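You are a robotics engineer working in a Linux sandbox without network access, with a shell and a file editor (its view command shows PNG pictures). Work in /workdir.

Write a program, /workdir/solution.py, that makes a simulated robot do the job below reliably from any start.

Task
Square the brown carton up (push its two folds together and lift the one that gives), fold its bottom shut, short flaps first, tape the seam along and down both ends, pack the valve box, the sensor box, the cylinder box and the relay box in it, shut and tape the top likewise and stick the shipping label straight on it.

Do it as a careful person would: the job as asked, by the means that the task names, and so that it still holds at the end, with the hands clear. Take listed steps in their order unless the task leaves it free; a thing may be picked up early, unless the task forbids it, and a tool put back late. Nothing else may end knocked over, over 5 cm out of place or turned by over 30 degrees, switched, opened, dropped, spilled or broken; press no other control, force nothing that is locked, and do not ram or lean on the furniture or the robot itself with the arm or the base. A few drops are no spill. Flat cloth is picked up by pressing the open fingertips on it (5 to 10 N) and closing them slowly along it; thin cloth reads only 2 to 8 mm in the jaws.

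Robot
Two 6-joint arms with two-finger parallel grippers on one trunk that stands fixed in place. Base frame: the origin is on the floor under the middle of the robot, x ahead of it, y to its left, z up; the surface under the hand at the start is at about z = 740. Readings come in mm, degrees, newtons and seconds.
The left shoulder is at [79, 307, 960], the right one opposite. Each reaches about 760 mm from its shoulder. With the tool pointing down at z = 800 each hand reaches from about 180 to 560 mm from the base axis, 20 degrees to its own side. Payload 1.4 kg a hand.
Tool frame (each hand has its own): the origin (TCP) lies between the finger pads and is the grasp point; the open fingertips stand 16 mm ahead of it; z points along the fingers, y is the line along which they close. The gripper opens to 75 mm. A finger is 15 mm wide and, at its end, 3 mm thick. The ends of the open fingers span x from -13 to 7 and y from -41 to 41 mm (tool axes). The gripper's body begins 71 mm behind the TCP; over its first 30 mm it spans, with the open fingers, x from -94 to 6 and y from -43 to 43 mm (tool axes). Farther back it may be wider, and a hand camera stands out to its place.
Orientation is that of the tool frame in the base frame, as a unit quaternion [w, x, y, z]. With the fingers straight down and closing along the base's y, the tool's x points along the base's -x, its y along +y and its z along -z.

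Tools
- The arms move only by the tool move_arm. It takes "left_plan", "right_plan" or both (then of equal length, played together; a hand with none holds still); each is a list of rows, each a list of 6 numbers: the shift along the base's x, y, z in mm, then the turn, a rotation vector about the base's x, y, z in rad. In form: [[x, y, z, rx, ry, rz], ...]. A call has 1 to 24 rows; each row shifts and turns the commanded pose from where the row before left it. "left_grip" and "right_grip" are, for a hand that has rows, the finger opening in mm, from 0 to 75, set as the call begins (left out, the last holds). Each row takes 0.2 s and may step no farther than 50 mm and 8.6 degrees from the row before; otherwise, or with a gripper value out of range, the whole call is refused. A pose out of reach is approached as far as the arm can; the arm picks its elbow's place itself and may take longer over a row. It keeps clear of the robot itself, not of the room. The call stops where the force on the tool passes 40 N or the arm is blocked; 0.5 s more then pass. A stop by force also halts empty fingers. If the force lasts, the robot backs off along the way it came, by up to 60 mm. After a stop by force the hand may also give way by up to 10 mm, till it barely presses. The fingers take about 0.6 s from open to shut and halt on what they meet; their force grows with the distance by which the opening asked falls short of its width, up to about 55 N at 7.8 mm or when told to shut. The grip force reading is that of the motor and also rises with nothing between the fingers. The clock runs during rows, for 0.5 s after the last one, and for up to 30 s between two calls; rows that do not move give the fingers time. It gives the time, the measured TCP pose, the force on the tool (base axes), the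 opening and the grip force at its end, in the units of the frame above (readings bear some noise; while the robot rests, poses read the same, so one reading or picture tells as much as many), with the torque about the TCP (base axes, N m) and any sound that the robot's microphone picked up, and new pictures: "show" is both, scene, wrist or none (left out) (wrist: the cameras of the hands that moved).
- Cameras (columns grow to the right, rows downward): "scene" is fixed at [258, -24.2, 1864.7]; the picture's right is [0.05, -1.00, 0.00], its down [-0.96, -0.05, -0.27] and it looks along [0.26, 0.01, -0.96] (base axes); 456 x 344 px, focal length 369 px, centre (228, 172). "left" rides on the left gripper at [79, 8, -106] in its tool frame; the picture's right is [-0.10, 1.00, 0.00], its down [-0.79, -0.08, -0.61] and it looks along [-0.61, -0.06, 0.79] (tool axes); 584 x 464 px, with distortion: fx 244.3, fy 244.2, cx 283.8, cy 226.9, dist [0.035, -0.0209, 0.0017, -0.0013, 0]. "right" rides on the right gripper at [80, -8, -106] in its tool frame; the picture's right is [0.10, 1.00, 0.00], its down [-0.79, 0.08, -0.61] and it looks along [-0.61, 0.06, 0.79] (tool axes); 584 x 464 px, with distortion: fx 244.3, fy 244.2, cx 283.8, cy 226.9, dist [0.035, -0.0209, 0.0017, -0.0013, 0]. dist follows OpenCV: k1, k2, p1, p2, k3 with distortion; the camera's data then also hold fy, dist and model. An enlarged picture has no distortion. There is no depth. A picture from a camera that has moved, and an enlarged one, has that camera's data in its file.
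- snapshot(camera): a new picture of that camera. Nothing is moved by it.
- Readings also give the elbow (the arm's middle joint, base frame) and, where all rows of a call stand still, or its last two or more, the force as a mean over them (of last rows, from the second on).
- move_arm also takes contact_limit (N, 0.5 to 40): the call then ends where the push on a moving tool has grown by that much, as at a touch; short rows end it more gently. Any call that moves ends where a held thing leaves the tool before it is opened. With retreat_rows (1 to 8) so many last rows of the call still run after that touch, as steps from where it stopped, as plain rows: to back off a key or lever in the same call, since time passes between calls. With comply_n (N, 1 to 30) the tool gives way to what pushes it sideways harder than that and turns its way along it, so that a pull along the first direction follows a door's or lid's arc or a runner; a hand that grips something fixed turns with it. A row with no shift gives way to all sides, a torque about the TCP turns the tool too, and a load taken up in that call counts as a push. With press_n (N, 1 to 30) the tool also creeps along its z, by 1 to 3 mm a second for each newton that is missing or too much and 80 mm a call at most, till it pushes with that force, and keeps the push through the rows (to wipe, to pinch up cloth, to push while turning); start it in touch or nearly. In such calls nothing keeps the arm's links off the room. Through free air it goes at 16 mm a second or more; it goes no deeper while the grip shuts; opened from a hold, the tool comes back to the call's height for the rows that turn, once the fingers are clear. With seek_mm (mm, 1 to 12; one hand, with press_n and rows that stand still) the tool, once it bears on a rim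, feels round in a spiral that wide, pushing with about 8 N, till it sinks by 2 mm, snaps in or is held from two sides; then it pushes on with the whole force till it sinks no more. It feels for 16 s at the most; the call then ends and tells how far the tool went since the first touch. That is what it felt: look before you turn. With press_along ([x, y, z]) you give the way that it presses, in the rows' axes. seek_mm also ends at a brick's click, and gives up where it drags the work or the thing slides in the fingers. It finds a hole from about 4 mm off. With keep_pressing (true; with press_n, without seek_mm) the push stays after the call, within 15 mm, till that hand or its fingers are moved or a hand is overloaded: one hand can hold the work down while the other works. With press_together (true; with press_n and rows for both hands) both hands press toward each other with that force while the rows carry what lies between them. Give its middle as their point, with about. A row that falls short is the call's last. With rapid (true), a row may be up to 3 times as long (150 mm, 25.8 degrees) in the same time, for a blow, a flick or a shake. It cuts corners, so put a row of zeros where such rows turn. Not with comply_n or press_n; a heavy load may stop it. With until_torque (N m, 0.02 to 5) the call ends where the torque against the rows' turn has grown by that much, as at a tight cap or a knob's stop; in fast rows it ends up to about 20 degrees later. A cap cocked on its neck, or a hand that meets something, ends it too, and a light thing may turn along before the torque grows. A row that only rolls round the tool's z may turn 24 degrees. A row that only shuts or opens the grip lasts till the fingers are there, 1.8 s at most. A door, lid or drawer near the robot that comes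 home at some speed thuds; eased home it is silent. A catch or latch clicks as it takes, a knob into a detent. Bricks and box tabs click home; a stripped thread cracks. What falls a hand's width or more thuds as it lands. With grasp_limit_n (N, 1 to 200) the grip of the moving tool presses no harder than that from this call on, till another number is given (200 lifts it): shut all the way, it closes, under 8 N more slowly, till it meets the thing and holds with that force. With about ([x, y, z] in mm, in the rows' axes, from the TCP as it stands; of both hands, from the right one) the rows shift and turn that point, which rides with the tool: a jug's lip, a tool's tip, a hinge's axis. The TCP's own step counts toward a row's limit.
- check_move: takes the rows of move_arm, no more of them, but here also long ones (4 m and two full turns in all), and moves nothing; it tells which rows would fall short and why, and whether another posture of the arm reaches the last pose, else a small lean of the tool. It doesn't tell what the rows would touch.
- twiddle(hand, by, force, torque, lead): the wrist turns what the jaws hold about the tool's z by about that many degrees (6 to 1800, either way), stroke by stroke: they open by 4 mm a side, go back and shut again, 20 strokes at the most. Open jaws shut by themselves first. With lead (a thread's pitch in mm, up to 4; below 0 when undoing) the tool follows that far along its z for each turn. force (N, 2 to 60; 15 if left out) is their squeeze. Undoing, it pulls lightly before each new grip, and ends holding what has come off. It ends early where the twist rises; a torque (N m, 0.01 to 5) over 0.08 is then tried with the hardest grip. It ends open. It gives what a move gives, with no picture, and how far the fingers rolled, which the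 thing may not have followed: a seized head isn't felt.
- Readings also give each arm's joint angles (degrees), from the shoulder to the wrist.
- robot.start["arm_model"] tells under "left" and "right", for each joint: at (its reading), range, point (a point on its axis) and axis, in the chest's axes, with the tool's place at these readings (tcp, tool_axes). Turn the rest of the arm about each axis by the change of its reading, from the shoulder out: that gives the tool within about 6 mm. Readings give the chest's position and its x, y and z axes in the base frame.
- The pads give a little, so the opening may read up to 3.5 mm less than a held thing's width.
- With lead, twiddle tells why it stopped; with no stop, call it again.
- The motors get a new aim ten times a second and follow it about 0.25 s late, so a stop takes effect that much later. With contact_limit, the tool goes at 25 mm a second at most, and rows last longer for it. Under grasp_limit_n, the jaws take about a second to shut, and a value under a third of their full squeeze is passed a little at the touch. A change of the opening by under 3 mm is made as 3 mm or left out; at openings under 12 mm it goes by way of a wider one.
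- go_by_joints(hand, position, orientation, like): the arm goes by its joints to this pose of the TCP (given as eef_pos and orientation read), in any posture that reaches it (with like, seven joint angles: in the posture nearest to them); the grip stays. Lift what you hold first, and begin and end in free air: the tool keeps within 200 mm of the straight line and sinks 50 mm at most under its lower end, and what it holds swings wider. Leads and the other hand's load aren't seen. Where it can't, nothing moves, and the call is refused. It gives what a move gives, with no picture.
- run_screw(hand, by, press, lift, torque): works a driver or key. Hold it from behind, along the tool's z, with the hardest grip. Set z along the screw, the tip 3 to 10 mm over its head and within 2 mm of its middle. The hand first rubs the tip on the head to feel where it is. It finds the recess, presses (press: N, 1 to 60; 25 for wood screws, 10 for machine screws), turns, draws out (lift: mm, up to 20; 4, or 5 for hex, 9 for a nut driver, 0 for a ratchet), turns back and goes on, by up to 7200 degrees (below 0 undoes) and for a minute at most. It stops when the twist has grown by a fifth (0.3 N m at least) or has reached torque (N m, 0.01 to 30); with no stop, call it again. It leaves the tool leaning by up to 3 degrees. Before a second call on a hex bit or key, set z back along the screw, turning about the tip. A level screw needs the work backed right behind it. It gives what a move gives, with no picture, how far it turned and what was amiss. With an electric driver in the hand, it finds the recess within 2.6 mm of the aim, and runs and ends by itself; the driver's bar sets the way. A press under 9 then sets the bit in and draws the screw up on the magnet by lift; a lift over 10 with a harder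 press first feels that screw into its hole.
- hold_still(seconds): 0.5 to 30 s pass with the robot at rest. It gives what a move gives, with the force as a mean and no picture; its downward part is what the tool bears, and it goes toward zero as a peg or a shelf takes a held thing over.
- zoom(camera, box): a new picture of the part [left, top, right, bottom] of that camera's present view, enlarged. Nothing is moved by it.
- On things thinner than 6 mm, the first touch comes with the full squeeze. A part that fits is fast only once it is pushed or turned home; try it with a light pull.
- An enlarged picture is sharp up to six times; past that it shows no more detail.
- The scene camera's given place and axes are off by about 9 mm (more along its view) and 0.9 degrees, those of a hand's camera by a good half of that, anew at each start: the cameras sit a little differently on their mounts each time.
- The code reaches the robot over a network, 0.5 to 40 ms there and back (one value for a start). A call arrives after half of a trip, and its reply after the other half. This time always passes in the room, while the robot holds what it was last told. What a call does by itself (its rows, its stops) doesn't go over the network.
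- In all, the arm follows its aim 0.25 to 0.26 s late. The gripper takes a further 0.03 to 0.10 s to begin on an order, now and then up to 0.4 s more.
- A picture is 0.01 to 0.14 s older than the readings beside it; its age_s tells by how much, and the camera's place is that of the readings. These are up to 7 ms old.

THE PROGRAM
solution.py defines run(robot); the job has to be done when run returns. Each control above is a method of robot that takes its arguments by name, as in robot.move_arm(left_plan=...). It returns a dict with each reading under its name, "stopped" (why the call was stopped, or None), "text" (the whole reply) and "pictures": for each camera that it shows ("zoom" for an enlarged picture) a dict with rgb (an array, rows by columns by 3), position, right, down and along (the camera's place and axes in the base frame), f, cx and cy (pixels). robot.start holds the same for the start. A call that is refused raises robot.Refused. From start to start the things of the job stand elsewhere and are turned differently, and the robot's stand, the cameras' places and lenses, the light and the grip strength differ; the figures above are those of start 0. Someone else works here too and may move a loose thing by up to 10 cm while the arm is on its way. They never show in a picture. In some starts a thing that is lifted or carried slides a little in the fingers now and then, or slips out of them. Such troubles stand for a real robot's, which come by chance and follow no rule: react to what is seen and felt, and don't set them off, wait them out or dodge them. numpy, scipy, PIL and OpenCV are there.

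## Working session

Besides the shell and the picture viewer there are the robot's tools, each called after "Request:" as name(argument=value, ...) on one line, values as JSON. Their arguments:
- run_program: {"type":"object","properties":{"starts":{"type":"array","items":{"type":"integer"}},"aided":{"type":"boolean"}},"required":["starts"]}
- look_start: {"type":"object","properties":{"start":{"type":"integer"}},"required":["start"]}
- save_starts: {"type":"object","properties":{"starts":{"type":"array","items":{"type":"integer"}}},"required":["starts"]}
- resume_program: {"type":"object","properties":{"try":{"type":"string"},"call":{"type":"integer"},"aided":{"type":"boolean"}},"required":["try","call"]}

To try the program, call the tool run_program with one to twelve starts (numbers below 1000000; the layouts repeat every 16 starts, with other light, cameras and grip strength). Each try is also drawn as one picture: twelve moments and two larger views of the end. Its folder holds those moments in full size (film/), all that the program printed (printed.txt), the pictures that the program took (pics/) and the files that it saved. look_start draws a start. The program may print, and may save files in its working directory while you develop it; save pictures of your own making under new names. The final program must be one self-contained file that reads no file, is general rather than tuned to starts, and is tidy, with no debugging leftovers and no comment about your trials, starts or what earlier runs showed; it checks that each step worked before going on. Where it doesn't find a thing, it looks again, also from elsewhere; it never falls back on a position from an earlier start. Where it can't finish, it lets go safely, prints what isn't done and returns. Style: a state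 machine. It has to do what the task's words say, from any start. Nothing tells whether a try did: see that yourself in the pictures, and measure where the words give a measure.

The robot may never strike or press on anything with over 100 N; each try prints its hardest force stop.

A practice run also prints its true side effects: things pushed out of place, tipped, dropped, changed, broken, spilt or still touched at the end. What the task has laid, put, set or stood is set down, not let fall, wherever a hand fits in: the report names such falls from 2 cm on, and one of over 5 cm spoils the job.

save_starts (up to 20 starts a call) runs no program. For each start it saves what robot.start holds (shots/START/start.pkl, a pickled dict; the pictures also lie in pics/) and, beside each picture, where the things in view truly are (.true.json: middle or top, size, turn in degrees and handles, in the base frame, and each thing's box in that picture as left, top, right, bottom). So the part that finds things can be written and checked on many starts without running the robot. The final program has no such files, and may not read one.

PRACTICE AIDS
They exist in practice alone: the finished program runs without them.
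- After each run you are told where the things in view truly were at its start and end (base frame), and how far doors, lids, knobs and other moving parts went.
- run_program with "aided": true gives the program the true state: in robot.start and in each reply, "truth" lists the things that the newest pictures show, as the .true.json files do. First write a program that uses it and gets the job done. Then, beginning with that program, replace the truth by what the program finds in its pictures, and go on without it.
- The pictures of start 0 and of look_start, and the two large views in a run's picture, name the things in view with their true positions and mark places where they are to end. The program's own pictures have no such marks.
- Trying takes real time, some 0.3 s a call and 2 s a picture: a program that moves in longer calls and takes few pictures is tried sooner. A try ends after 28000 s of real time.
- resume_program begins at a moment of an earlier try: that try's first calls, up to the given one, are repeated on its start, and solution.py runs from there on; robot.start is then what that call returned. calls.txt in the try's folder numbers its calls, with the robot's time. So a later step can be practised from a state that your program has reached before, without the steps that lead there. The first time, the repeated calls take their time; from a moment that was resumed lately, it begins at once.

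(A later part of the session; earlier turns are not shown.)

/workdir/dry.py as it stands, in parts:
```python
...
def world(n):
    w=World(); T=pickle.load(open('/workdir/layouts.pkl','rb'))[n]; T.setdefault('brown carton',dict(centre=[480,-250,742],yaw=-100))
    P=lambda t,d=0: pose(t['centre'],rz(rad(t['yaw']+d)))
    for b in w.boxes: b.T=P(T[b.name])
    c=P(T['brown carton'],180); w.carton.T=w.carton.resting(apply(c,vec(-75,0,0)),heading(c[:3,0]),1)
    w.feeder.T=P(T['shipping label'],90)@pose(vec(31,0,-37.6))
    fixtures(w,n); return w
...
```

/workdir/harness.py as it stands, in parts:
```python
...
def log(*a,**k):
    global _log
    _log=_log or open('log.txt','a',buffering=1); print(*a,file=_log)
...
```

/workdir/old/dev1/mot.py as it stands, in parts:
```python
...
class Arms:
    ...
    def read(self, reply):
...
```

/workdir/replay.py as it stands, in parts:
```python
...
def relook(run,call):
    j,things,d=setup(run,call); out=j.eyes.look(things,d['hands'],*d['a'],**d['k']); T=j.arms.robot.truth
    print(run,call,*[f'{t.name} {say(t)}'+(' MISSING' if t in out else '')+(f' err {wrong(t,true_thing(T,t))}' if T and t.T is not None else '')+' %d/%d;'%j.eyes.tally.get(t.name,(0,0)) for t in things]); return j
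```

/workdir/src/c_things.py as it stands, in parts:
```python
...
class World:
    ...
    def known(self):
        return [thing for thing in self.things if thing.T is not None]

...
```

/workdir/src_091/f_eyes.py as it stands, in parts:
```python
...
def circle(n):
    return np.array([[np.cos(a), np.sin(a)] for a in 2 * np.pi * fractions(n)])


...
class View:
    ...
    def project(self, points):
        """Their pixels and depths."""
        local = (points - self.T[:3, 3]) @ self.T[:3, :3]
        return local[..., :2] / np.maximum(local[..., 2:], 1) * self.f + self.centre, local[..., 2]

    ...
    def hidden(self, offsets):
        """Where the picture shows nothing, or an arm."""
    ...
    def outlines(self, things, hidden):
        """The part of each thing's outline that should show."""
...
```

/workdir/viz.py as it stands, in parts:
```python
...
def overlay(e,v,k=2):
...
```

Request:
run_program(starts=[46,47,48,49,50,51,52,53,54,55,56,57], aided=true)

```text
start 46: the program ran to its end; ended at 755 s after 527 calls; force stops 0; side effects: none; picture: runs/097_start46/film.png
truly, at the start (base frame, mm): brown carton middle [470.0, -205.0, 742.0], turned -90.0 degrees; valve box middle [669.0, 112.0, 758.0], turned 172.0 degrees; brown carton inside top [425.0, -205.0, 818.0], turned -90.0 degrees; sensor box middle [483.0, 261.0, 754.0], turned 2.0 degrees; cylinder box middle [391.0, 44.0, 756.0], turned -81.0 degrees; relay box middle [518.0, 183.0, 757.0], turned -68.0 degrees; shipping label middle [615.0, 10.0, 815.0], turned -90.0 degrees; brown carton left bottom flap middle [385.0, -170.0, 748.0], turned to 0.0 degrees (shut 90.0, open 0.0); brown carton front bottom flap middle [381.0, -205.0, 742.0], turned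 to 0.0 degrees (shut 90.0, open 0.0); brown carton back bottom flap middle [381.0, -355.0, 751.0], turned to 0.0 degrees (shut 90.0, open 0.0); brown carton left wall middle [470.0, -170.0, 748.0], turned to 2.0 degrees (shut 90.0, open 0.0); brown carton back wall middle [470.0, -355.0, 751.0], turned to 178.0 degrees (shut 90.0, open 0.0); brown carton left top flap middle [555.0, -170.0, 748.0], turned to 0.0 degrees (shut 90.0, open 0.0); brown carton front top flap middle [559.0, -205.0, 742.0], turned to 0.0 degrees (shut 90.0, open 0.0); brown carton back top flap middle [559.0, -355.0, 751.0], turned to 0.0 degrees (shut 90.0, open 0.0); red scrap tray middle [520.0, 750.0, 752.0], turned -90.0 degrees
truly, at the end (base frame, mm): brown carton middle [503.0, -105.0, 792.0], turned -48.0 degrees; shipping label middle [418.0, -186.0, 846.0], turned -140.0 degrees
truly, parts that move: brown carton left bottom flap turns from 90 (shut) to 0 (open) degrees: 0 at the start, 0 to 172 on the way, 89.7 at the end; brown carton front bottom flap turns from 90 (shut) to 0 (open) degrees: 0 at the start, -2.9 to 90.5 on the way, 90 at the end; brown carton back bottom flap turns from 90 (shut) to 0 (open) degrees: 0 at the start, -10.5 to 90.8 on the way, 90 at the end; brown carton left wall turns from 90 (shut) to 0 (open) degrees: 2 at the start, 2 to 131.4 on the way, 87.4 at the end; brown carton back wall turns from 90 (shut) to 0 (open) degrees: 178 at the start, 48.6 to 178 on the way, 92.6 at the end; brown carton left top flap turns from 90 (shut) to 0 (open) degrees: 0 at the start, 0 to 172 on the way, 98.7 at the end; brown carton front top flap turns from 90 (shut) to 0 (open) degrees: 0 at the start, -1 to 90.5 on the way, 90.5 at the end; brown carton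 back top flap turns from 90 (shut) to 0 (open) degrees: 0 at the start, -0.1 to 90.6 on the way, 90.4 at the end
all done

start 47: the program ran to its end; ended at 798 s after 540 calls; force stops 0; side effects: none; picture: runs/097_start47/film.png
truly, at the start (base frame, mm): brown carton middle [446.0, -217.0, 742.0], turned -82.0 degrees; valve box middle [375.0, 65.0, 758.0], turned 145.0 degrees; brown carton inside top [402.0, -224.0, 818.0], turned -82.0 degrees; sensor box middle [361.0, 217.0, 754.0], turned 71.0 degrees; cylinder box middle [480.0, 123.0, 756.0], turned -97.0 degrees; relay box middle [654.0, 272.0, 757.0], turned -132.0 degrees; shipping label middle [605.0, 66.0, 815.0], turned -87.0 degrees; brown carton left bottom flap middle [357.0, -195.0, 748.0], turned to 0.0 degrees (shut 90.0, open 0.0); brown carton left wall middle [441.0, -182.0, 748.0], turned to 2.0 degrees (shut 90.0, open 0.0); brown carton front bottom flap middle [359.0, -230.0, 742.0], turned to 0.0 degrees (shut 90.0, open 0.0); brown carton left top flap middle [525.0, -170.0, 748.0], turned to 0.0 degrees (shut 90.0, open 0.0); brown carton front top flap middle [534.0, -204.0, 742.0], turned to 0.0 degrees (shut 90.0, open 0.0); brown carton back bottom flap middle [381.0, -378.0, 751.0], turned to 0.0 degrees (shut 90.0, open 0.0); brown carton back wall middle [468.0, -365.0, 751.0], turned to 178.0 degrees (shut 90.0, open 0.0); brown carton back top flap middle [556.0, -352.0, 751.0], turned to 0.0 degrees (shut 90.0, open 0.0); label feeder middle [636.0, 68.0, 777.0], turned -87.0 degrees
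truly, at the end (base frame, mm): brown carton middle [500.0, -104.0, 792.0], turned -48.0 degrees; shipping label middle [412.0, -188.0, 845.0], turned -138.0 degrees
truly, parts that move: brown carton left bottom flap turns from 90 (shut) to 0 (open) degrees: 0 at the start, 0 to 172 on the way, 89.7 at the end; brown carton left wall turns from 90 (shut) to 0 (open) degrees: 2 at the start, 2 to 135 on the way, 87.4 at the end; brown carton front bottom flap turns from 90 (shut) to 0 (open) degrees: 0 at the start, -1.1 to 90.6 on the way, 90 at the end; brown carton left top flap turns from 90 (shut) to 0 (open) degrees: 0 at the start, 0 to 172 on the way, 98.6 at the end; brown carton front top flap turns from 90 (shut) to 0 (open) degrees: 0 at the start, -1.7 to 90.5 on the way, 90.5 at the end; brown carton back bottom flap turns from 90 (shut) to 0 (open) degrees: 0 at the start, -10.6 to 90.7 on the way, 90 at the end; brown carton back wall turns from 90 (shut) to 0 (open) degrees: 178 at the start, 45 to 178 on the way, 92.6 at the end; brown carton back top flap turns from 90 (shut) to 0 (open) degrees: 0 at the start, -0.9 to 90.6 on the way, 90.4 at the end
all done

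start 48: the program ran to its end; ended at 829 s after 564 calls; force stops 0; side effects: none; picture: runs/097_start48/film.png
truly, at the start (base frame, mm): brown carton middle [520.0, -255.0, 742.0], turned -90.0 degrees; valve box middle [570.0, -93.0, 758.0], turned -175.0 degrees; brown carton inside top [475.0, -255.0, 818.0], turned -90.0 degrees; sensor box middle [627.0, 161.0, 754.0], turned 123.0 degrees; cylinder box middle [505.0, 33.0, 756.0], turned 67.0 degrees; relay box middle [389.0, 53.0, 757.0], turned -84.0 degrees; shipping label middle [665.0, -40.0, 815.0], turned -90.0 degrees; brown carton left bottom flap middle [435.0, -220.0, 748.0], turned to 0.0 degrees (shut 90.0, open 0.0); brown carton front bottom flap middle [431.0, -255.0, 742.0], turned to 0.0 degrees (shut 90.0, open 0.0); brown carton left wall middle [520.0, -220.0, 748.0], turned to 2.0 degrees (shut 90.0, open 0.0); brown carton back bottom flap middle [431.0, -405.0, 751.0], turned to 0.0 degrees (shut 90.0, open 0.0); brown carton back wall middle [520.0, -405.0, 751.0], turned to 178.0 degrees (shut 90.0, open 0.0); brown carton left top flap middle [605.0, -220.0, 748.0], turned to 0.0 degrees (shut 90.0, open 0.0); brown carton front top flap middle [609.0, -255.0, 742.0], turned to 0.0 degrees (shut 90.0, open 0.0); brown carton back top flap middle [609.0, -405.0, 751.0], turned to 0.0 degrees (shut 90.0, open 0.0); label feeder middle [696.0, -40.0, 777.0], turned -90.0 degrees
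truly, at the end (base frame, mm): brown carton middle [505.0, -106.0, 792.0], turned -50.0 degrees; shipping label middle [418.0, -179.0, 845.0], turned -139.0 degrees
truly, parts that move: brown carton left bottom flap turns from 90 (shut) to 0 (open) degrees: 0 at the start, 0 to 172 on the way, 89.7 at the end; brown carton front bottom flap turns from 90 (shut) to 0 (open) degrees: 0 at the start, -2.2 to 90.6 on the way, 90 at the end; brown carton left wall turns from 90 (shut) to 0 (open) degrees: 2 at the start, 2 to 134.2 on the way, 87.4 at the end; brown carton back bottom flap turns from 90 (shut) to 0 (open) degrees: 0 at the start, -11 to 91 on the way, 90 at the end; brown carton back wall turns from 90 (shut) to 0 (open) degrees: 178 at the start, 45.8 to 178 on the way, 92.6 at the end; brown carton left top flap turns from 90 (shut) to 0 (open) degrees: 0 at the start, 0 to 172 on the way, 99.1 at the end; brown carton front top flap turns from 90 (shut) to 0 (open) degrees: 0 at the start, -0.7 to 90.5 on the way, 90.5 at the end; brown carton back top flap turns from 90 (shut) to 0 (open) degrees: 0 at the start, -0.3 to 90.6 on the way, 90.5 at the end
all done

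start 49: the program ran to its end; ended at 774 s after 532 calls; force stops 0; side effects: none; picture: runs/097_start49/film.png
truly, at the start (base frame, mm): brown carton middle [520.0, -205.0, 742.0], turned -90.0 degrees; valve box middle [457.0, 202.0, 758.0], turned -145.0 degrees; brown carton inside top [475.0, -205.0, 818.0], turned -90.0 degrees; sensor box middle [409.0, 15.0, 754.0], turned -85.0 degrees; cylinder box middle [610.0, 170.0, 756.0], turned 90.0 degrees; relay box middle [574.0, -47.0, 757.0], turned 66.0 degrees; shipping label middle [665.0, 10.0, 815.0], turned -90.0 degrees; brown carton front bottom flap middle [431.0, -205.0, 742.0], turned to 0.0 degrees (shut 90.0, open 0.0); brown carton left bottom flap middle [435.0, -170.0, 748.0], turned to 0.0 degrees (shut 90.0, open 0.0); brown carton back bottom flap middle [431.0, -355.0, 751.0], turned to 0.0 degrees (shut 90.0, open 0.0); brown carton left wall middle [520.0, -170.0, 748.0], turned to 2.0 degrees (shut 90.0, open 0.0); brown carton back wall middle [520.0, -355.0, 751.0], turned to 178.0 degrees (shut 90.0, open 0.0); brown carton left top flap middle [605.0, -170.0, 748.0], turned to 0.0 degrees (shut 90.0, open 0.0); brown carton front top flap middle [609.0, -205.0, 742.0], turned to 0.0 degrees (shut 90.0, open 0.0); brown carton back top flap middle [609.0, -355.0, 751.0], turned to 0.0 degrees (shut 90.0, open 0.0)
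truly, at the end (base frame, mm): brown carton middle [511.0, -107.0, 792.0], turned -49.0 degrees; shipping label middle [423.0, -187.0, 845.0], turned -141.0 degrees
truly, parts that move: brown carton front bottom flap turns from 90 (shut) to 0 (open) degrees: 0 at the start, -2.4 to 90.5 on the way, 90 at the end; brown carton left bottom flap turns from 90 (shut) to 0 (open) degrees: 0 at the start, 0 to 172 on the way, 89.7 at the end; brown carton back bottom flap turns from 90 (shut) to 0 (open) degrees: 0 at the start, -10.3 to 90.9 on the way, 90 at the end; brown carton left wall turns from 90 (shut) to 0 (open) degrees: 2 at the start, 2 to 132.7 on the way, 87.4 at the end; brown carton back wall turns from 90 (shut) to 0 (open) degrees: 178 at the start, 47.3 to 178 on the way, 92.6 at the end; brown carton left top flap turns from 90 (shut) to 0 (open) degrees: 0 at the start, 0 to 172 on the way, 100.1 at the end; brown carton front top flap turns from 90 (shut) to 0 (open) degrees: 0 at the start, -1.1 to 90.6 on the way, 90.5 at the end; brown carton back top flap turns from 90 (shut) to 0 (open) degrees: 0 at the start, -0.7 to 90.6 on the way, 90.4 at the end
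all done

start 50: the program ran to its end; ended at 790 s after 536 calls; force stops 0; side effects: none; picture: runs/097_start50/film.png
truly, at the start (base frame, mm): brown carton middle [520.0, -205.0, 742.0], turned -90.0 degrees; valve box middle [633.0, 165.0, 758.0], turned -150.0 degrees; brown carton inside top [475.0, -205.0, 818.0], turned -90.0 degrees; sensor box middle [423.0, 197.0, 754.0], turned -33.0 degrees; cylinder box middle [495.0, 81.0, 756.0], turned 106.0 degrees; relay box middle [550.0, 277.0, 757.0], turned 53.0 degrees; shipping label middle [665.0, 10.0, 815.0], turned -90.0 degrees; brown carton left bottom flap middle [435.0, -170.0, 748.0], turned to 0.0 degrees (shut 90.0, open 0.0); brown carton front bottom flap middle [431.0, -205.0, 742.0], turned to 0.0 degrees (shut 90.0, open 0.0); brown carton back bottom flap middle [431.0, -355.0, 751.0], turned to 0.0 degrees (shut 90.0, open 0.0); brown carton left wall middle [520.0, -170.0, 748.0], turned to 2.0 degrees (shut 90.0, open 0.0); brown carton back wall middle [520.0, -355.0, 751.0], turned to 178.0 degrees (shut 90.0, open 0.0); brown carton left top flap middle [605.0, -170.0, 748.0], turned to 0.0 degrees (shut 90.0, open 0.0); brown carton front top flap middle [609.0, -205.0, 742.0], turned to 0.0 degrees (shut 90.0, open 0.0)
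truly, at the end (base frame, mm): brown carton middle [510.0, -104.0, 792.0], turned -49.0 degrees; shipping label middle [425.0, -187.0, 845.0], turned -140.0 degrees
truly, parts that move: brown carton left bottom flap turns from 90 (shut) to 0 (open) degrees: 0 at the start, 0 to 172 on the way, 89.7 at the end; brown carton front bottom flap turns from 90 (shut) to 0 (open) degrees: 0 at the start, -1.7 to 90.5 on the way, 90 at the end; brown carton back bottom flap turns from 90 (shut) to 0 (open) degrees: 0 at the start, -9.9 to 90.8 on the way, 90 at the end; brown carton left wall turns from 90 (shut) to 0 (open) degrees: 2 at the start, 2 to 135 on the way, 87.4 at the end; brown carton back wall turns from 90 (shut) to 0 (open) degrees: 178 at the start, 45 to 178 on the way, 92.6 at the end; brown carton left top flap turns from 90 (shut) to 0 (open) degrees: 0 at the start, 0 to 172 on the way, 99.6 at the end; brown carton front top flap turns from 90 (shut) to 0 (open) degrees: 0 at the start, -1.1 to 90.6 on the way, 90.5 at the end; brown carton back top flap turns from 90 (shut) to 0 (open) degrees: 0 at the start, -0.7 to 90.6 on the way, 90.5 at the end
all done

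start 51: the program ran to its end; ended at 772 s after 525 calls; force stops 0; side effects: none; picture: runs/097_start51/film.png
truly, at the start (base frame, mm): brown carton middle [312.0, -93.0, 742.0], turned -59.0 degrees; valve box middle [439.0, 136.0, 758.0], turned -11.0 degrees; brown carton inside top [274.0, -116.0, 818.0], turned -59.0 degrees; sensor box middle [572.0, 311.0, 754.0], turned 60.0 degrees; cylinder box middle [297.0, 168.0, 756.0], turned 171.0 degrees; relay box middle [479.0, 249.0, 757.0], turned 60.0 degrees; shipping label middle [566.0, 118.0, 815.0], turned -93.0 degrees; brown carton left wall middle [294.0, -63.0, 748.0], turned to 2.0 degrees (shut 90.0, open 0.0); brown carton left bottom flap middle [221.0, -106.0, 748.0], turned to 0.0 degrees (shut 90.0, open 0.0); brown carton front bottom flap middle [236.0, -139.0, 742.0], turned to 0.0 degrees (shut 90.0, open 0.0); brown carton left top flap middle [367.0, -20.0, 748.0], turned to 0.0 degrees (shut 90.0, open 0.0); brown carton front top flap middle [389.0, -48.0, 742.0], turned to 0.0 degrees (shut 90.0, open 0.0); label feeder middle [597.0, 117.0, 777.0], turned -93.0 degrees; brown carton back wall middle [388.0, -222.0, 751.0], turned to 178.0 degrees (shut 90.0, open 0.0); brown carton back bottom flap middle [312.0, -268.0, 751.0], turned to 0.0 degrees (shut 90.0, open 0.0); brown carton back top flap middle [465.0, -177.0, 751.0], turned to 0.0 degrees (shut 90.0, open 0.0)
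truly, at the end (base frame, mm): brown carton middle [499.0, -107.0, 792.0], turned -52.0 degrees; shipping label middle [408.0, -182.0, 845.0], turned -141.0 degrees; red tape gun middle [426.0, -493.0, 769.0], turned 24.0 degrees
truly, parts that move: brown carton left wall turns from 90 (shut) to 0 (open) degrees: 2 at the start, 2 to 135 on the way, 87.5 at the end; brown carton left bottom flap turns from 90 (shut) to 0 (open) degrees: 0 at the start, 0 to 172 on the way, 89.7 at the end; brown carton front bottom flap turns from 90 (shut) to 0 (open) degrees: 0 at the start, -2 to 90.5 on the way, 90 at the end; brown carton left top flap turns from 90 (shut) to 0 (open) degrees: 0 at the start, 0 to 172 on the way, 98.5 at the end; brown carton front top flap turns from 90 (shut) to 0 (open) degrees: 0 at the start, -1.4 to 90.5 on the way, 90.5 at the end; brown carton back wall turns from 90 (shut) to 0 (open) degrees: 178 at the start, 45 to 178 on the way, 92.5 at the end; brown carton back bottom flap turns from 90 (shut) to 0 (open) degrees: 0 at the start, -10.4 to 90.5 on the way, 90 at the end; brown carton back top flap turns from 90 (shut) to 0 (open) degrees: 0 at the start, 0 to 90.6 on the way, 90.4 at the end
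pack: the sensor box is not where it was
all done

start 52: the program ran to its end; ended at 812 s after 556 calls; force stops 0; side effects: none; picture: runs/097_start52/film.png
truly, at the start (base frame, mm): brown carton middle [497.0, -312.0, 742.0], turned -100.0 degrees; valve box middle [637.0, 125.0, 758.0], turned -9.0 degrees; brown carton inside top [453.0, -304.0, 818.0], turned -100.0 degrees; sensor box middle [434.0, -104.0, 754.0], turned 175.0 degrees; cylinder box middle [419.0, 43.0, 756.0], turned 44.0 degrees; relay box middle [402.0, 166.0, 757.0], turned -60.0 degrees; shipping label middle [535.0, -37.0, 815.0], turned -102.0 degrees; brown carton left bottom flap middle [419.0, -263.0, 748.0], turned to 0.0 degrees (shut 90.0, open 0.0); brown carton front bottom flap middle [409.0, -297.0, 742.0], turned to 0.0 degrees (shut 90.0, open 0.0); brown carton back bottom flap middle [383.0, -444.0, 751.0], turned to 0.0 degrees (shut 90.0, open 0.0); brown carton left wall middle [503.0, -278.0, 748.0], turned to 2.0 degrees (shut 90.0, open 0.0); brown carton back wall middle [470.0, -460.0, 751.0], turned to 178.0 degrees (shut 90.0, open 0.0); brown carton left top flap middle [586.0, -293.0, 748.0], turned to 0.0 degrees (shut 90.0, open 0.0); brown carton front top flap middle [584.0, -328.0, 742.0], turned to 0.0 degrees (shut 90.0, open 0.0); brown carton back top flap middle [557.0, -476.0, 751.0], turned to 0.0 degrees (shut 90.0, open 0.0); red scrap tray middle [570.0, 650.0, 752.0], turned -90.0 degrees
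truly, at the end (base frame, mm): brown carton middle [496.0, -123.0, 792.0], turned -49.0 degrees; valve box middle [400.0, -210.0, 765.0], turned 131.0 degrees; shipping label middle [411.0, -200.0, 845.0], turned -137.0 degrees
truly, parts that move: brown carton left bottom flap turns from 90 (shut) to 0 (open) degrees: 0 at the start, 0 to 172 on the way, 89.7 at the end; brown carton front bottom flap turns from 90 (shut) to 0 (open) degrees: 0 at the start, -0.3 to 90.6 on the way, 90 at the end; brown carton back bottom flap turns from 90 (shut) to 0 (open) degrees: 0 at the start, -11 to 90.7 on the way, 90 at the end; brown carton left wall turns from 90 (shut) to 0 (open) degrees: 2 at the start, 2 to 135 on the way, 87.4 at the end; brown carton back wall turns from 90 (shut) to 0 (open) degrees: 178 at the start, 45 to 178 on the way, 92.6 at the end; brown carton left top flap turns from 90 (shut) to 0 (open) degrees: 0 at the start, 0 to 172 on the way, 99.4 at the end; brown carton front top flap turns from 90 (shut) to 0 (open) degrees: 0 at the start, -1 to 90.6 on the way, 90.5 at the end; brown carton back top flap turns from 90 (shut) to 0 (open) degrees: 0 at the start, 0 to 90.6 on the way, 90.4 at the end
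all done

start 53: the program ran to its end; ended at 838 s after 577 calls; force stops 0; side effects: none; picture: runs/097_start53/film.png
truly, at the start (base frame, mm): brown carton middle [420.0, -105.0, 742.0], turned -90.0 degrees; valve box middle [462.0, 112.0, 758.0], turned 30.0 degrees; brown carton inside top [375.0, -105.0, 818.0], turned -90.0 degrees; sensor box middle [295.0, 196.0, 754.0], turned 174.0 degrees; cylinder box middle [303.0, 260.0, 756.0], turned 0.0 degrees; relay box middle [389.0, 335.0, 757.0], turned -121.0 degrees; shipping label middle [565.0, 110.0, 815.0], turned -90.0 degrees; brown carton left bottom flap middle [335.0, -70.0, 748.0], turned to 0.0 degrees (shut 90.0, open 0.0); brown carton front bottom flap middle [331.0, -105.0, 742.0], turned to 0.0 degrees (shut 90.0, open 0.0); brown carton left wall middle [420.0, -70.0, 748.0], turned to 2.0 degrees (shut 90.0, open 0.0); brown carton back bottom flap middle [331.0, -255.0, 751.0], turned to 0.0 degrees (shut 90.0, open 0.0); brown carton back wall middle [420.0, -255.0, 751.0], turned to 178.0 degrees (shut 90.0, open 0.0); brown carton left top flap middle [505.0, -70.0, 748.0], turned to 0.0 degrees (shut 90.0, open 0.0); brown carton front top flap middle [509.0, -105.0, 742.0], turned to 0.0 degrees (shut 90.0, open 0.0); brown carton back top flap middle [509.0, -255.0, 751.0], turned to 0.0 degrees (shut 90.0, open 0.0); label feeder middle [596.0, 110.0, 777.0], turned -90.0 degrees
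truly, at the end (base frame, mm): brown carton middle [502.0, -101.0, 792.0], turned -49.0 degrees; shipping label middle [417.0, -180.0, 845.0], turned -139.0 degrees; red tape gun middle [469.0, -496.0, 769.0], turned 28.0 degrees
truly, parts that move: brown carton left bottom flap turns from 90 (shut) to 0 (open) degrees: 0 at the start, 0 to 172 on the way, 89.7 at the end; brown carton front bottom flap turns from 90 (shut) to 0 (open) degrees: 0 at the start, 0 to 90.5 on the way, 90 at the end; brown carton left wall turns from 90 (shut) to 0 (open) degrees: 2 at the start, 2 to 135 on the way, 87.4 at the end; brown carton back bottom flap turns from 90 (shut) to 0 (open) degrees: 0 at the start, -10.1 to 90.6 on the way, 90 at the end; brown carton back wall turns from 90 (shut) to 0 (open) degrees: 178 at the start, 45 to 178 on the way, 92.6 at the end; brown carton left top flap turns from 90 (shut) to 0 (open) degrees: 0 at the start, 0 to 172 on the way, 98.6 at the end; brown carton front top flap turns from 90 (shut) to 0 (open) degrees: 0 at the start, -1.2 to 90.5 on the way, 90.5 at the end; brown carton back top flap turns from 90 (shut) to 0 (open) degrees: 0 at the start, -0.1 to 90.6 on the way, 90.4 at the end
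tape: the tape gun has slid in the fingers
all done

start 54: the program ran to its end; ended at 796 s after 541 calls; force stops 0; side effects: none; picture: runs/097_start54/film.png
truly, at the start (base frame, mm): brown carton middle [420.0, -305.0, 742.0], turned -90.0 degrees; valve box middle [594.0, 38.0, 758.0], turned -134.0 degrees; brown carton inside top [376.0, -305.0, 818.0], turned -90.0 degrees; sensor box middle [478.0, -114.0, 754.0], turned 33.0 degrees; cylinder box middle [332.0, 37.0, 756.0], turned -138.0 degrees; relay box middle [344.0, -75.0, 757.0], turned -103.0 degrees; shipping label middle [565.0, -90.0, 815.0], turned -90.0 degrees; brown carton left bottom flap middle [335.0, -270.0, 748.0], turned to 0.0 degrees (shut 90.0, open 0.0); brown carton front bottom flap middle [331.0, -305.0, 742.0], turned to 0.0 degrees (shut 90.0, open 0.0); brown carton left wall middle [420.0, -270.0, 748.0], turned to 2.0 degrees (shut 90.0, open 0.0); brown carton back bottom flap middle [331.0, -455.0, 751.0], turned to 0.0 degrees (shut 90.0, open 0.0); brown carton back wall middle [420.0, -455.0, 751.0], turned to 178.0 degrees (shut 90.0, open 0.0); brown carton left top flap middle [505.0, -270.0, 748.0], turned to 0.0 degrees (shut 90.0, open 0.0); brown carton front top flap middle [509.0, -305.0, 742.0], turned to 0.0 degrees (shut 90.0, open 0.0); red scrap tray middle [470.0, 650.0, 752.0], turned -90.0 degrees; brown carton back top flap middle [509.0, -455.0, 751.0], turned to 0.0 degrees (shut 90.0, open 0.0)
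truly, at the end (base frame, mm): brown carton middle [485.0, -126.0, 792.0], turned -51.0 degrees; shipping label middle [393.0, -206.0, 845.0], turned -144.0 degrees; red tape gun middle [474.0, -695.0, 769.0], turned 10.0 degrees
truly, parts that move: brown carton left bottom flap turns from 90 (shut) to 0 (open) degrees: 0 at the start, 0 to 172 on the way, 89.7 at the end; brown carton front bottom flap turns from 90 (shut) to 0 (open) degrees: 0 at the start, -2.9 to 90.5 on the way, 90 at the end; brown carton left wall turns from 90 (shut) to 0 (open) degrees: 2 at the start, 2 to 135 on the way, 87.4 at the end; brown carton back bottom flap turns from 90 (shut) to 0 (open) degrees: 0 at the start, -11.1 to 90.6 on the way, 90 at the end; brown carton back wall turns from 90 (shut) to 0 (open) degrees: 178 at the start, 45 to 178 on the way, 92.6 at the end; brown carton left top flap turns from 90 (shut) to 0 (open) degrees: 0 at the start, 0 to 172 on the way, 98.7 at the end; brown carton front top flap turns from 90 (shut) to 0 (open) degrees: 0 at the start, -0.6 to 90.5 on the way, 90.5 at the end; brown carton back top flap turns from 90 (shut) to 0 (open) degrees: 0 at the start, -0.4 to 90.6 on the way, 90.4 at the end
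all done

start 55: the program ran to its end; ended at 831 s after 568 calls; force stops 0; side effects: none; picture: runs/097_start55/film.png
truly, at the start (base frame, mm): brown carton middle [547.0, -290.0, 742.0], turned -105.0 degrees; valve box middle [527.0, 158.0, 758.0], turned -95.0 degrees; brown carton inside top [504.0, -278.0, 818.0], turned -105.0 degrees; sensor box middle [637.0, -102.0, 754.0], turned 167.0 degrees; cylinder box middle [498.0, 29.0, 756.0], turned 55.0 degrees; relay box middle [664.0, 148.0, 757.0], turned 91.0 degrees; shipping label middle [740.0, -58.0, 815.0], turned -75.0 degrees; brown carton front bottom flap middle [461.0, -266.0, 742.0], turned to 0.0 degrees (shut 90.0, open 0.0); brown carton left bottom flap middle [474.0, -234.0, 748.0], turned to 0.0 degrees (shut 90.0, open 0.0); brown carton back bottom flap middle [421.0, -411.0, 751.0], turned to 0.0 degrees (shut 90.0, open 0.0); brown carton left wall middle [556.0, -256.0, 748.0], turned to 2.0 degrees (shut 90.0, open 0.0); brown carton back wall middle [507.0, -434.0, 751.0], turned to 178.0 degrees (shut 90.0, open 0.0); brown carton left top flap middle [638.0, -279.0, 748.0], turned to 0.0 degrees (shut 90.0, open 0.0); brown carton front top flap middle [632.0, -314.0, 742.0], turned to 0.0 degrees (shut 90.0, open 0.0); brown carton back top flap middle [592.0, -458.0, 751.0], turned to 0.0 degrees (shut 90.0, open 0.0)
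truly, at the end (base frame, mm): brown carton middle [524.0, -103.0, 792.0], turned -50.0 degrees; shipping label middle [437.0, -175.0, 845.0], turned -135.0 degrees
truly, parts that move: brown carton front bottom flap turns from 90 (shut) to 0 (open) degrees: 0 at the start, -1.6 to 90.5 on the way, 90 at the end; brown carton left bottom flap turns from 90 (shut) to 0 (open) degrees: 0 at the start, 0 to 172 on the way, 89.7 at the end; brown carton back bottom flap turns from 90 (shut) to 0 (open) degrees: 0 at the start, -9.9 to 90.7 on the way, 90 at the end; brown carton left wall turns from 90 (shut) to 0 (open) degrees: 2 at the start, 2 to 135 on the way, 87.4 at the end; brown carton back wall turns from 90 (shut) to 0 (open) degrees: 178 at the start, 45 to 178 on the way, 92.6 at the end; brown carton left top flap turns from 90 (shut) to 0 (open) degrees: 0 at the start, 0 to 172 on the way, 98.6 at the end; brown carton front top flap turns from 90 (shut) to 0 (open) degrees: 0 at the start, -0.5 to 90.5 on the way, 90.5 at the end; brown carton back top flap turns from 90 (shut) to 0 (open) degrees: 0 at the start, -0.7 to 90.6 on the way, 90.4 at the end
all done

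start 56: the program ran to its end; ended at 816 s after 549 calls; force stops 0; side effects: none; picture: runs/097_start56/film.png
truly, at the start (base frame, mm): brown carton middle [520.0, -205.0, 742.0], turned -90.0 degrees; valve box middle [675.0, 183.0, 758.0], turned -8.0 degrees; brown carton inside top [475.0, -205.0, 818.0], turned -90.0 degrees; sensor box middle [573.0, -12.0, 754.0], turned -66.0 degrees; cylinder box middle [459.0, 126.0, 756.0], turned 84.0 degrees; relay box middle [384.0, -9.0, 757.0], turned -151.0 degrees; shipping label middle [665.0, 10.0, 815.0], turned -90.0 degrees; brown carton left bottom flap middle [435.0, -170.0, 748.0], turned to 0.0 degrees (shut 90.0, open 0.0); brown carton front bottom flap middle [431.0, -205.0, 742.0], turned to 0.0 degrees (shut 90.0, open 0.0); brown carton back bottom flap middle [431.0, -355.0, 751.0], turned to 0.0 degrees (shut 90.0, open 0.0); brown carton left wall middle [520.0, -170.0, 748.0], turned to 2.0 degrees (shut 90.0, open 0.0); brown carton back wall middle [520.0, -355.0, 751.0], turned to 178.0 degrees (shut 90.0, open 0.0); brown carton left top flap middle [605.0, -170.0, 748.0], turned to 0.0 degrees (shut 90.0, open 0.0); brown carton front top flap middle [609.0, -205.0, 742.0], turned to 0.0 degrees (shut 90.0, open 0.0); brown carton back top flap middle [609.0, -355.0, 751.0], turned to 0.0 degrees (shut 90.0, open 0.0)
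truly, at the end (base frame, mm): brown carton middle [502.0, -104.0, 792.0], turned -48.0 degrees; shipping label middle [418.0, -183.0, 845.0], turned -138.0 degrees
truly, parts that move: brown carton left bottom flap turns from 90 (shut) to 0 (open) degrees: 0 at the start, 0 to 172 on the way, 89.7 at the end; brown carton front bottom flap turns from 90 (shut) to 0 (open) degrees: 0 at the start, -1.5 to 90.5 on the way, 90 at the end; brown carton back bottom flap turns from 90 (shut) to 0 (open) degrees: 0 at the start, -9.7 to 90.7 on the way, 90 at the end; brown carton left wall turns from 90 (shut) to 0 (open) degrees: 2 at the start, 2 to 135 on the way, 87.4 at the end; brown carton back wall turns from 90 (shut) to 0 (open) degrees: 178 at the start, 45 to 178 on the way, 92.6 at the end; brown carton left top flap turns from 90 (shut) to 0 (open) degrees: 0 at the start, 0 to 172 on the way, 98.6 at the end; brown carton front top flap turns from 90 (shut) to 0 (open) degrees: 0 at the start, -0.4 to 90.5 on the way, 90.5 at the end; brown carton back top flap turns from 90 (shut) to 0 (open) degrees: 0 at the start, -1 to 90.6 on the way, 90.4 at the end
all done

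start 57: the program ran to its end; ended at 780 s after 541 calls; force stops 0; side effects: none; picture: runs/097_start57/film.png
truly, at the start (base frame, mm): brown carton middle [477.0, -153.0, 742.0], turned -82.0 degrees; valve box middle [434.0, 100.0, 758.0], turned -24.0 degrees; brown carton inside top [433.0, -159.0, 818.0], turned -82.0 degrees; sensor box middle [338.0, -15.0, 754.0], turned 172.0 degrees; cylinder box middle [312.0, 83.0, 756.0], turned 41.0 degrees; relay box middle [551.0, 118.0, 757.0], turned -96.0 degrees; shipping label middle [624.0, 10.0, 815.0], turned -102.0 degrees; brown carton back bottom flap middle [410.0, -314.0, 751.0], turned to 0.0 degrees (shut 90.0, open 0.0); brown carton front bottom flap middle [389.0, -165.0, 742.0], turned to 0.0 degrees (shut 90.0, open 0.0); brown carton left bottom flap middle [388.0, -130.0, 748.0], turned to 0.0 degrees (shut 90.0, open 0.0); brown carton back wall middle [498.0, -302.0, 751.0], turned to 178.0 degrees (shut 90.0, open 0.0); brown carton left wall middle [472.0, -118.0, 748.0], turned to 2.0 degrees (shut 90.0, open 0.0); brown carton back top flap middle [586.0, -289.0, 751.0], turned to 0.0 degrees (shut 90.0, open 0.0); brown carton front top flap middle [565.0, -141.0, 742.0], turned to 0.0 degrees (shut 90.0, open 0.0); brown carton left top flap middle [556.0, -107.0, 748.0], turned to 0.0 degrees (shut 90.0, open 0.0); red tape gun middle [469.0, -596.0, 769.0], turned 10.0 degrees
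truly, at the end (base frame, mm): brown carton middle [501.0, -110.0, 792.0], turned -48.0 degrees; shipping label middle [415.0, -191.0, 845.0], turned -140.0 degrees; red tape gun middle [468.0, -593.0, 769.0], turned 25.0 degrees
truly, parts that move: brown carton back bottom flap turns from 90 (shut) to 0 (open) degrees: 0 at the start, -10 to 90.7 on the way, 90 at the end; brown carton front bottom flap turns from 90 (shut) to 0 (open) degrees: 0 at the start, -1.8 to 90.5 on the way, 90 at the end; brown carton left bottom flap turns from 90 (shut) to 0 (open) degrees: 0 at the start, 0 to 172 on the way, 89.7 at the end; brown carton back wall turns from 90 (shut) to 0 (open) degrees: 178 at the start, 45 to 178 on the way, 92.6 at the end; brown carton left wall turns from 90 (shut) to 0 (open) degrees: 2 at the start, 2 to 135 on the way, 87.4 at the end; brown carton back top flap turns from 90 (shut) to 0 (open) degrees: 0 at the start, -1 to 90.6 on the way, 90.4 at the end; brown carton front top flap turns from 90 (shut) to 0 (open) degrees: 0 at the start, -1.6 to 90.5 on the way, 90.5 at the end; brown carton left top flap turns from 90 (shut) to 0 (open) degrees: 0 at the start, 0 to 172 on the way, 99 at the end
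all done
```

```bash
cd /workdir && cp -r src src_097 && sed -n '/== .* peel_label/,$p' runs/097_start55/log.txt | cut -c1-260; for d in runs/095_* runs/097_*; do echo ${d#runs/} $(grep "look lr.*label" $d/log.txt | sed 's/.*carton (/(/; s/roll0.*bb[0-9]*//' | cut -c1-150) '|' $(tail -2 $d/log.txt | head -1 | sed 's/.*label//'); done
```

```text
== [545] peel_label t791 wall1114 pics126
   [546] approach t794 L lag[-1. -4. -1.] F[-1.  0.  0.] g31.1  | (468,-156,792) y130 roll0 sq87 lb92 rb95 fb90 bb90 lt99 rt102 ft90 bt90
      search feeder 0.60 (772,-50,777) y13
      reconsider feeder 0.72 same 
   [549] look l cpu0.8 feeder (772,-49,778) y17 err [2.4 1.5 0.5] [0.2 0.  2.4] 159/222;
   [550] peel_label t797 L lag[-2. -3. -2.] F[-2.  0.  0.] g31.1  
   [551] grip t798 L lag[-3. -3. -5.] F[-2.  0.  0.] g0.2  
   [552] peel_label t801 L lag[-1. -3.  7.] F[-2.  1.  0.] g0.2  
== [552] stick_label t801 wall1127 pics128
   [553] look  cpu0.1 label (714,-43,863) y17 err [ 0.7 -0.1  1.8] [-0.  -0.   4.4] 41/41;
   [554] approach t806 R lag[-1.  1. -2.] F[ 1.  0. -3.] g0.0 L lag[-0. -4.  2.] F[ 0. -1. -1.] g0.2  
      reconsider label 0.49 same 
   [558] look lr cpu4.4 carton (469,-155,793) y130 roll0 sq87 lb92 rb95 fb90 bb90 lt90 rt96 ft90 bt90 err [0.9 0.2 0.8] [-0.3  0.2 -0.6] 270/279; label (441,-183,885) y-53 err [ 1.9 -4.1  0. ] [ 0.  -0.  -2.3] 27/53;
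   [559] approach t812 L lag[ 2. -4. 12.] F[ 1. -1. -0.] g0.2 R lag[-2.  4. -2.] F[ 0.  1. -3.] g0.0  | (468,-156,792) y131 roll0 sq87 lb92 rb90 fb90 bb90 lt99 rt102 ft90 bt90
   [560] stick_label t816 L lag[-3. -4.  0.] F[ 0. -2. -1.] g0.2 R lag[3. 2. 2.] F[ 0.  0. -8.] g0.0  
   [561] let_go t817 L lag[-2. -3.  0.] F[ 0. -1. -0.] g12.2  
   [562] stick_label t818 L lag[-0. -2.  3.] F[ 1. -2. -1.] g12.2 R lag[3. 2. 2.] F[ 0.  0. -8.] g0.0  
   [563] park t821 L lag[-2. -1.  1.] F[-0. -0.  1.] g12.2  
   [565] stick_label t828 R lag[ 3.  2. -1.] F[ 0.  0. -0.] g0.0  | (468,-156,792) y130 roll-0 sq87 lb92 rb90 fb90 bb90 lt99 rt102 ft90 bt90
== [565] check_label t828 wall1169 pics132
   [566] park t830 R lag[-0.  2.  0.] F[0. 0. 2.] g0.0  | ?
   [567] look  cpu0.2 carton (468,-155,792) y130 roll0 sq87 lb92 rb95 fb90 bb90 lt90 rt96 ft90 bt90 err ? 408/409;
   [568] look  cpu0.2 label (438,-174,845) y-45 err [ 0.8  0.6 -0.2] [ 0.  -0.   0.3] 50/50;
!! all done
== [568] end t830 wall1172 pics134
095_start34 (449,-160,793) y128 lt93 rt93 ft91 bt90 err [-1.3 -2.2 0.5] [-0.1 0.2 0.2] 395/403; label (420,-178,882) y-50 err [-2. -0. -1.] [ 0. -0. 3.1] 7 | !! all done
095_start35 (450,-158,792) y128 lt94 rt93 ft90 bt90 err [ 1.4 -0.6 -0.1] [ 0.1 0.3 -0.3] 418/447; label (417,-184,881) y-52 err [ 2.4 -1.6 0.7] [-0. 0. -0.8 | !! all done
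095_start36 (429,-175,793) y127 lt94 rt93 ft89 bt89 err [ 1.5 -0.6 0.7] [-0.1 0.1 0.7] 319/359; label (399,-196,886) y-52 err [ 0.5 -1.4 0.6] [-0. 0. 4.] 4 | !! all done
095_start37 (445,-155,793) y132 lt94 rt92 ft90 bt90 err [ 3.9 -2.2 1. ] [-0. 0.3 -0.6] 430/463; label (413,-179,882) y-47 err [ 4.4 -2.3 0.4] [ 0. -0. -0.3 | !! all done
095_start38 (423,-177,793) y125 roll-0 sq88 lb98 rb93 fb89 bb89 lt94 rt92 ft89 bt89 err [-0.3 -5.3 0.7] [-0. 0.1 -0.5] 413/415; label (394,-193,887) y-55 err [ | !! all done
095_start39 (471,-156,793) y131 roll-0 sq88 lb94 rb94 fb90 bb90 lt93 rt94 ft90 bt88 err [-4.6 0.6 0.8] [ 0.1 -0. 0.1] 434/435; label (443,-185,887) y-50 err [ | !! all done
095_start40 (447,-157,793) y132 lt90 rt92 ft90 bt90 err [-4.8 -4.9 0.6] [-0.2 0.1 0.4] 347/360; label (416,-181,880) y-50 err [-3. -6.4 -1.2] [-0. -0. -0.7 | !! all done
095_start41 (447,-156,793) y131 lt97 rt92 ft90 bt91 err [ 8. 10.7 0.7] [-0.2 0.2 -0.1] 393/402; label (416,-181,882) y-48 err [ 8.3 10.9 -0.1] [0. 0. 0.5] 6 | !! all done
095_start42 (452,-154,793) y128 lt94 rt92 ft90 bt89 err [2.9 0.8 1.3] [-0.1 0.3 0.8] 409/418; label (422,-175,876) y-52 err [4.6 0.2 2.1] [ 0. -0. 1.1] 81/1 | !! all done
095_start43 (432,-156,792) y128 lt98 rt93 ft91 bt91 err [-3.5 -3.1 0.3] [-0. 0.1 0.6] 336/366; label (403,-177,881) y-49 err [-1.7 -3.2 0.2] [ 0. -0. 2.9 | !! all done
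095_start44 (429,-189,793) y126 lt90 rt93 ft90 bt90 err [-3.6 5.8 0.5] [ 0. 0.2 -0.2] 304/307; label (398,-216,886) y-56 err [-1.4 4.2 0.1] [0. 0. 0.5] 2 | !! all done
095_start45 (453,-153,792) y130 lt90 rt92 ft90 bt89 err [1.8 2.5 0.2] [-0.3 -0.1 -0.3] 335/351; label (423,-180,880) y-52 err [ 4.2 -0.1 -2.2] [ 0. -0. -2.] 41/6 | !! all done
097_start46 (451,-158,793) y132 roll-0 sq87 lb98 rb93 fb91 bb90 lt94 rt91 ft88 bt90 err [2.6 0.8 0.5] [0.3 0.2 0.1] 364/377; label (421,-182,883) y-46 err [ 1.1 | !! all done
097_start47 (446,-158,793) y131 lt94 rt92 ft90 bt89 err [1. 0.1 0.9] [-0.2 0.2 -0.6] 309/329; label (413,-183,887) y-46 err [-0.5 0.7 -0.7] [-0. 0. 1.7] 5 | !! all done
097_start48 (450,-158,793) y129 lt90 rt96 ft90 bt90 err [ 2.6 -0.2 0.8] [-0.2 -0. -0.3] 293/295; label (418,-181,886) y-49 err [ 3.7 0.3 -0.7] [ 0. -0. 1.7 | !! all done
097_start49 (451,-158,793) y130 roll-0 sq87 lb96 rb95 fb90 bb91 lt94 rt91 ft91 bt89 err [-3.8 1.4 0.5] [ 0.1 0.1 -0.3] 339/349; label (425,-183,880) y-46 err [ | !! all done
097_start50 (450,-153,793) y130 lt90 rt92 ft88 bt90 err [-3.6 3.8 0.7] [-0.2 0.3 -0.6] 328/341; label (420,-176,882) y-46 err [-4.4 6.9 1.1] [ 0. -0. 4.1 | !! all done
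097_start51 (436,-157,793) y129 lt94 rt93 ft90 bt89 err [-4.8 0.1 0.4] [-0.1 0.1 0.2] 404/429; label (404,-180,879) y-52 err [-3.3 0.6 0.2] [ 0. 0. -0.9 | !! all done
097_start52 (439,-173,793) y131 lt90 rt92 ft89 bt90 err [-0.9 3.4 0.7] [ 0. -0. -0.8] 334/353; label (409,-200,884) y-50 err [ 0.7 2.7 -0.6] [-0. -0. -0.6 | !! all done
097_start53 (447,-155,793) y132 lt94 rt92 ft90 bt89 err [ 0.3 -0.5 0.7] [-0.1 0.2 0.2] 394/408; label (418,-177,884) y-49 err [-0.3 -1.1 -0.4] [0. 0. 0.5] 5 | !! all done
097_start54 (430,-178,793) y128 lt94 rt93 ft88 bt91 err [ 2.6 -0.9 0.8] [-0.1 0.1 -0.4] 310/313; label (402,-203,891) y-51 err [ 0.2 0.2 -2.7] [ 0. -0. 7.7 | !! all done
097_start55 (469,-155,793) y130 lt90 rt96 ft90 bt90 err [0.9 0.2 0.8] [-0.3 0.2 -0.6] 270/279; label (441,-183,885) y-53 err [ 1.9 -4.1 0. ] [ 0. -0. -2.3] 2 | !! all done
097_start56 (448,-158,793) y132 lt93 rt91 ft91 bt89 err [ 0.7 -0.3 0.9] [-0.1 0.2 0.2] 415/427; label (419,-179,883) y-46 err [ 1.6 0.7 -0.2] [-0. -0. 1.7 | !! all done
097_start57 (451,-159,793) y132 roll-0 sq87 lb99 rb93 fb91 bb90 lt93 rt92 ft90 bt91 err [5.2 4.5 0.8] [-0. -0.1 0.3] 410/424; label (421,-183,882) y-46 err [ 4. | !! all done
```

```bash
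cd /workdir && cat viz.py; for d in runs/095_* runs/097_*; do echo -n "${d#runs/09?_start} $(grep "look lr.*label" $d/log.txt | sed 's/ *\(\[[0-9]*\]\).*label ([^)]*)/\1/; s/err \[[^]]*\] \[ *[-0-9.]* *[-0-9.]* */e/') | "; done; cat > t.py <<'EOF'
from replay import *
from viz import *
import re
ims=[]
for run in ('097_start55','097_start54'):
    n=int(re.findall(r'\[(\d+)\] look lr.*label',open(f'runs/{run}/log.txt').read())[-1]); j=relook(run,n)
    row=[]
    for v in j.eyes.latest.values():
        im=overlay(j,v) if 0 else None
        p,d=v.project(j.label.p); r=int(85*v.f[0]/d); S=400/(2*r)
        M=np.array([[S,0,200-S*p[0]],[0,S,200-S*p[1]]]); im=cv2.warpAffine(np.uint8(np.clip(v.rgb*140,0,255)),M,(400,400))[...,::-1].copy()
        rim=v.outlines(j.world.known(),v.hidden(j.arms.offset))[j.label]
        for q in rim.pixel: cv2.circle(im,tuple(np.int32(M@[*q,1])),1,(0,0,255),-1)
        row.append(im)
    ims.append(np.hstack(row))
cv2.imwrite('v/a.png',np.vstack(ims))
EOF
./py t.py >/dev/null
```

```text
import sys; sys.path.insert(0,'/workdir/src')
from f_eyes import *
COL=dict(brown=(150,100,50),orange=(255,130,0),yellow=(255,255,0),red=(255,0,0),green=(0,220,0),blue=(0,80,255))
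def classes(v):
    M=dict(zip(COLOURS,v.maps)); im=np.repeat((100+100*M['white'])[...,None],3,2); im[M['dark']>0]=20
    for c,k in COL.items(): im[M[c]>.9]=k
    return im.clip(0,255).astype(np.uint8)[...,::-1]
def overlay(e,v,k=2):
    im=(v.rgb*150).clip(0,255).astype(np.uint8)[...,::-1]; h=v.hidden(e.arms.offset); im=cv2.resize(im,None,fx=k,fy=k)
    cv2.drawContours(im,[c*k for c in cv2.findContours(np.uint8(h),cv2.RETR_LIST,1)[0]],-1,(255,0,255),1)
    for t,rim in v.outlines(e.world.known(),h).items():
        if not len(rim.part): continue
        m=v.misses(rim,3*np.hypot(.8,.8*rim.scale))
        for p,x in zip(rim.pixel,m): cv2.circle(im,tuple(np.int32((p+.5)*k)),2,(0,0,255) if np.isnan(x) else (0,255,0),-1)
    return im
34 [550] y-50 e3.1] 76/100; | 35 [490] y-52 e-0.8] 89/100; | 36 [672] y-52 e4.] 47/66; | 37 [577] y-47 e-0.3] 59/84; | 38 [532] y-55 e9.1] 52/77; | 39 [590] y-50 e1.8] 49/71; | 40 [586] y-50 e-0.7] 53/59; | 41 [531] y-48 e0.5] 60/86; | 42 [621] y-52 e1.1] 81/103; | 43 [508] y-49 e2.9] 50/70; | 44 [527] y-56 e0.5] 25/34; | 45 [514] y-52 e-2.] 41/63; | 46 [518] y-46 e5.] 52/53; | 47 [531] y-46 e1.7] 57/86; | 48 [555] y-49 e1.7] 43/67; | 49 [523] y-46 e3.9] 59/64; | 50 [527] y-46 e4.1] 40/68; | 51 [516] y-52 e-0.9] 71/98; | 52 [547] y-50 e-0.6] 25/25; | 53 [568] y-49 e0.5] 58/78; | 54 [531] y-51 e7.7] 51/71; | 55 [558] y-53 e-2.3] 27/53; | 56 [540] y-46 e1.7] 68/94; | 57 [532] y-46 e2.6] 56/56; | 
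```

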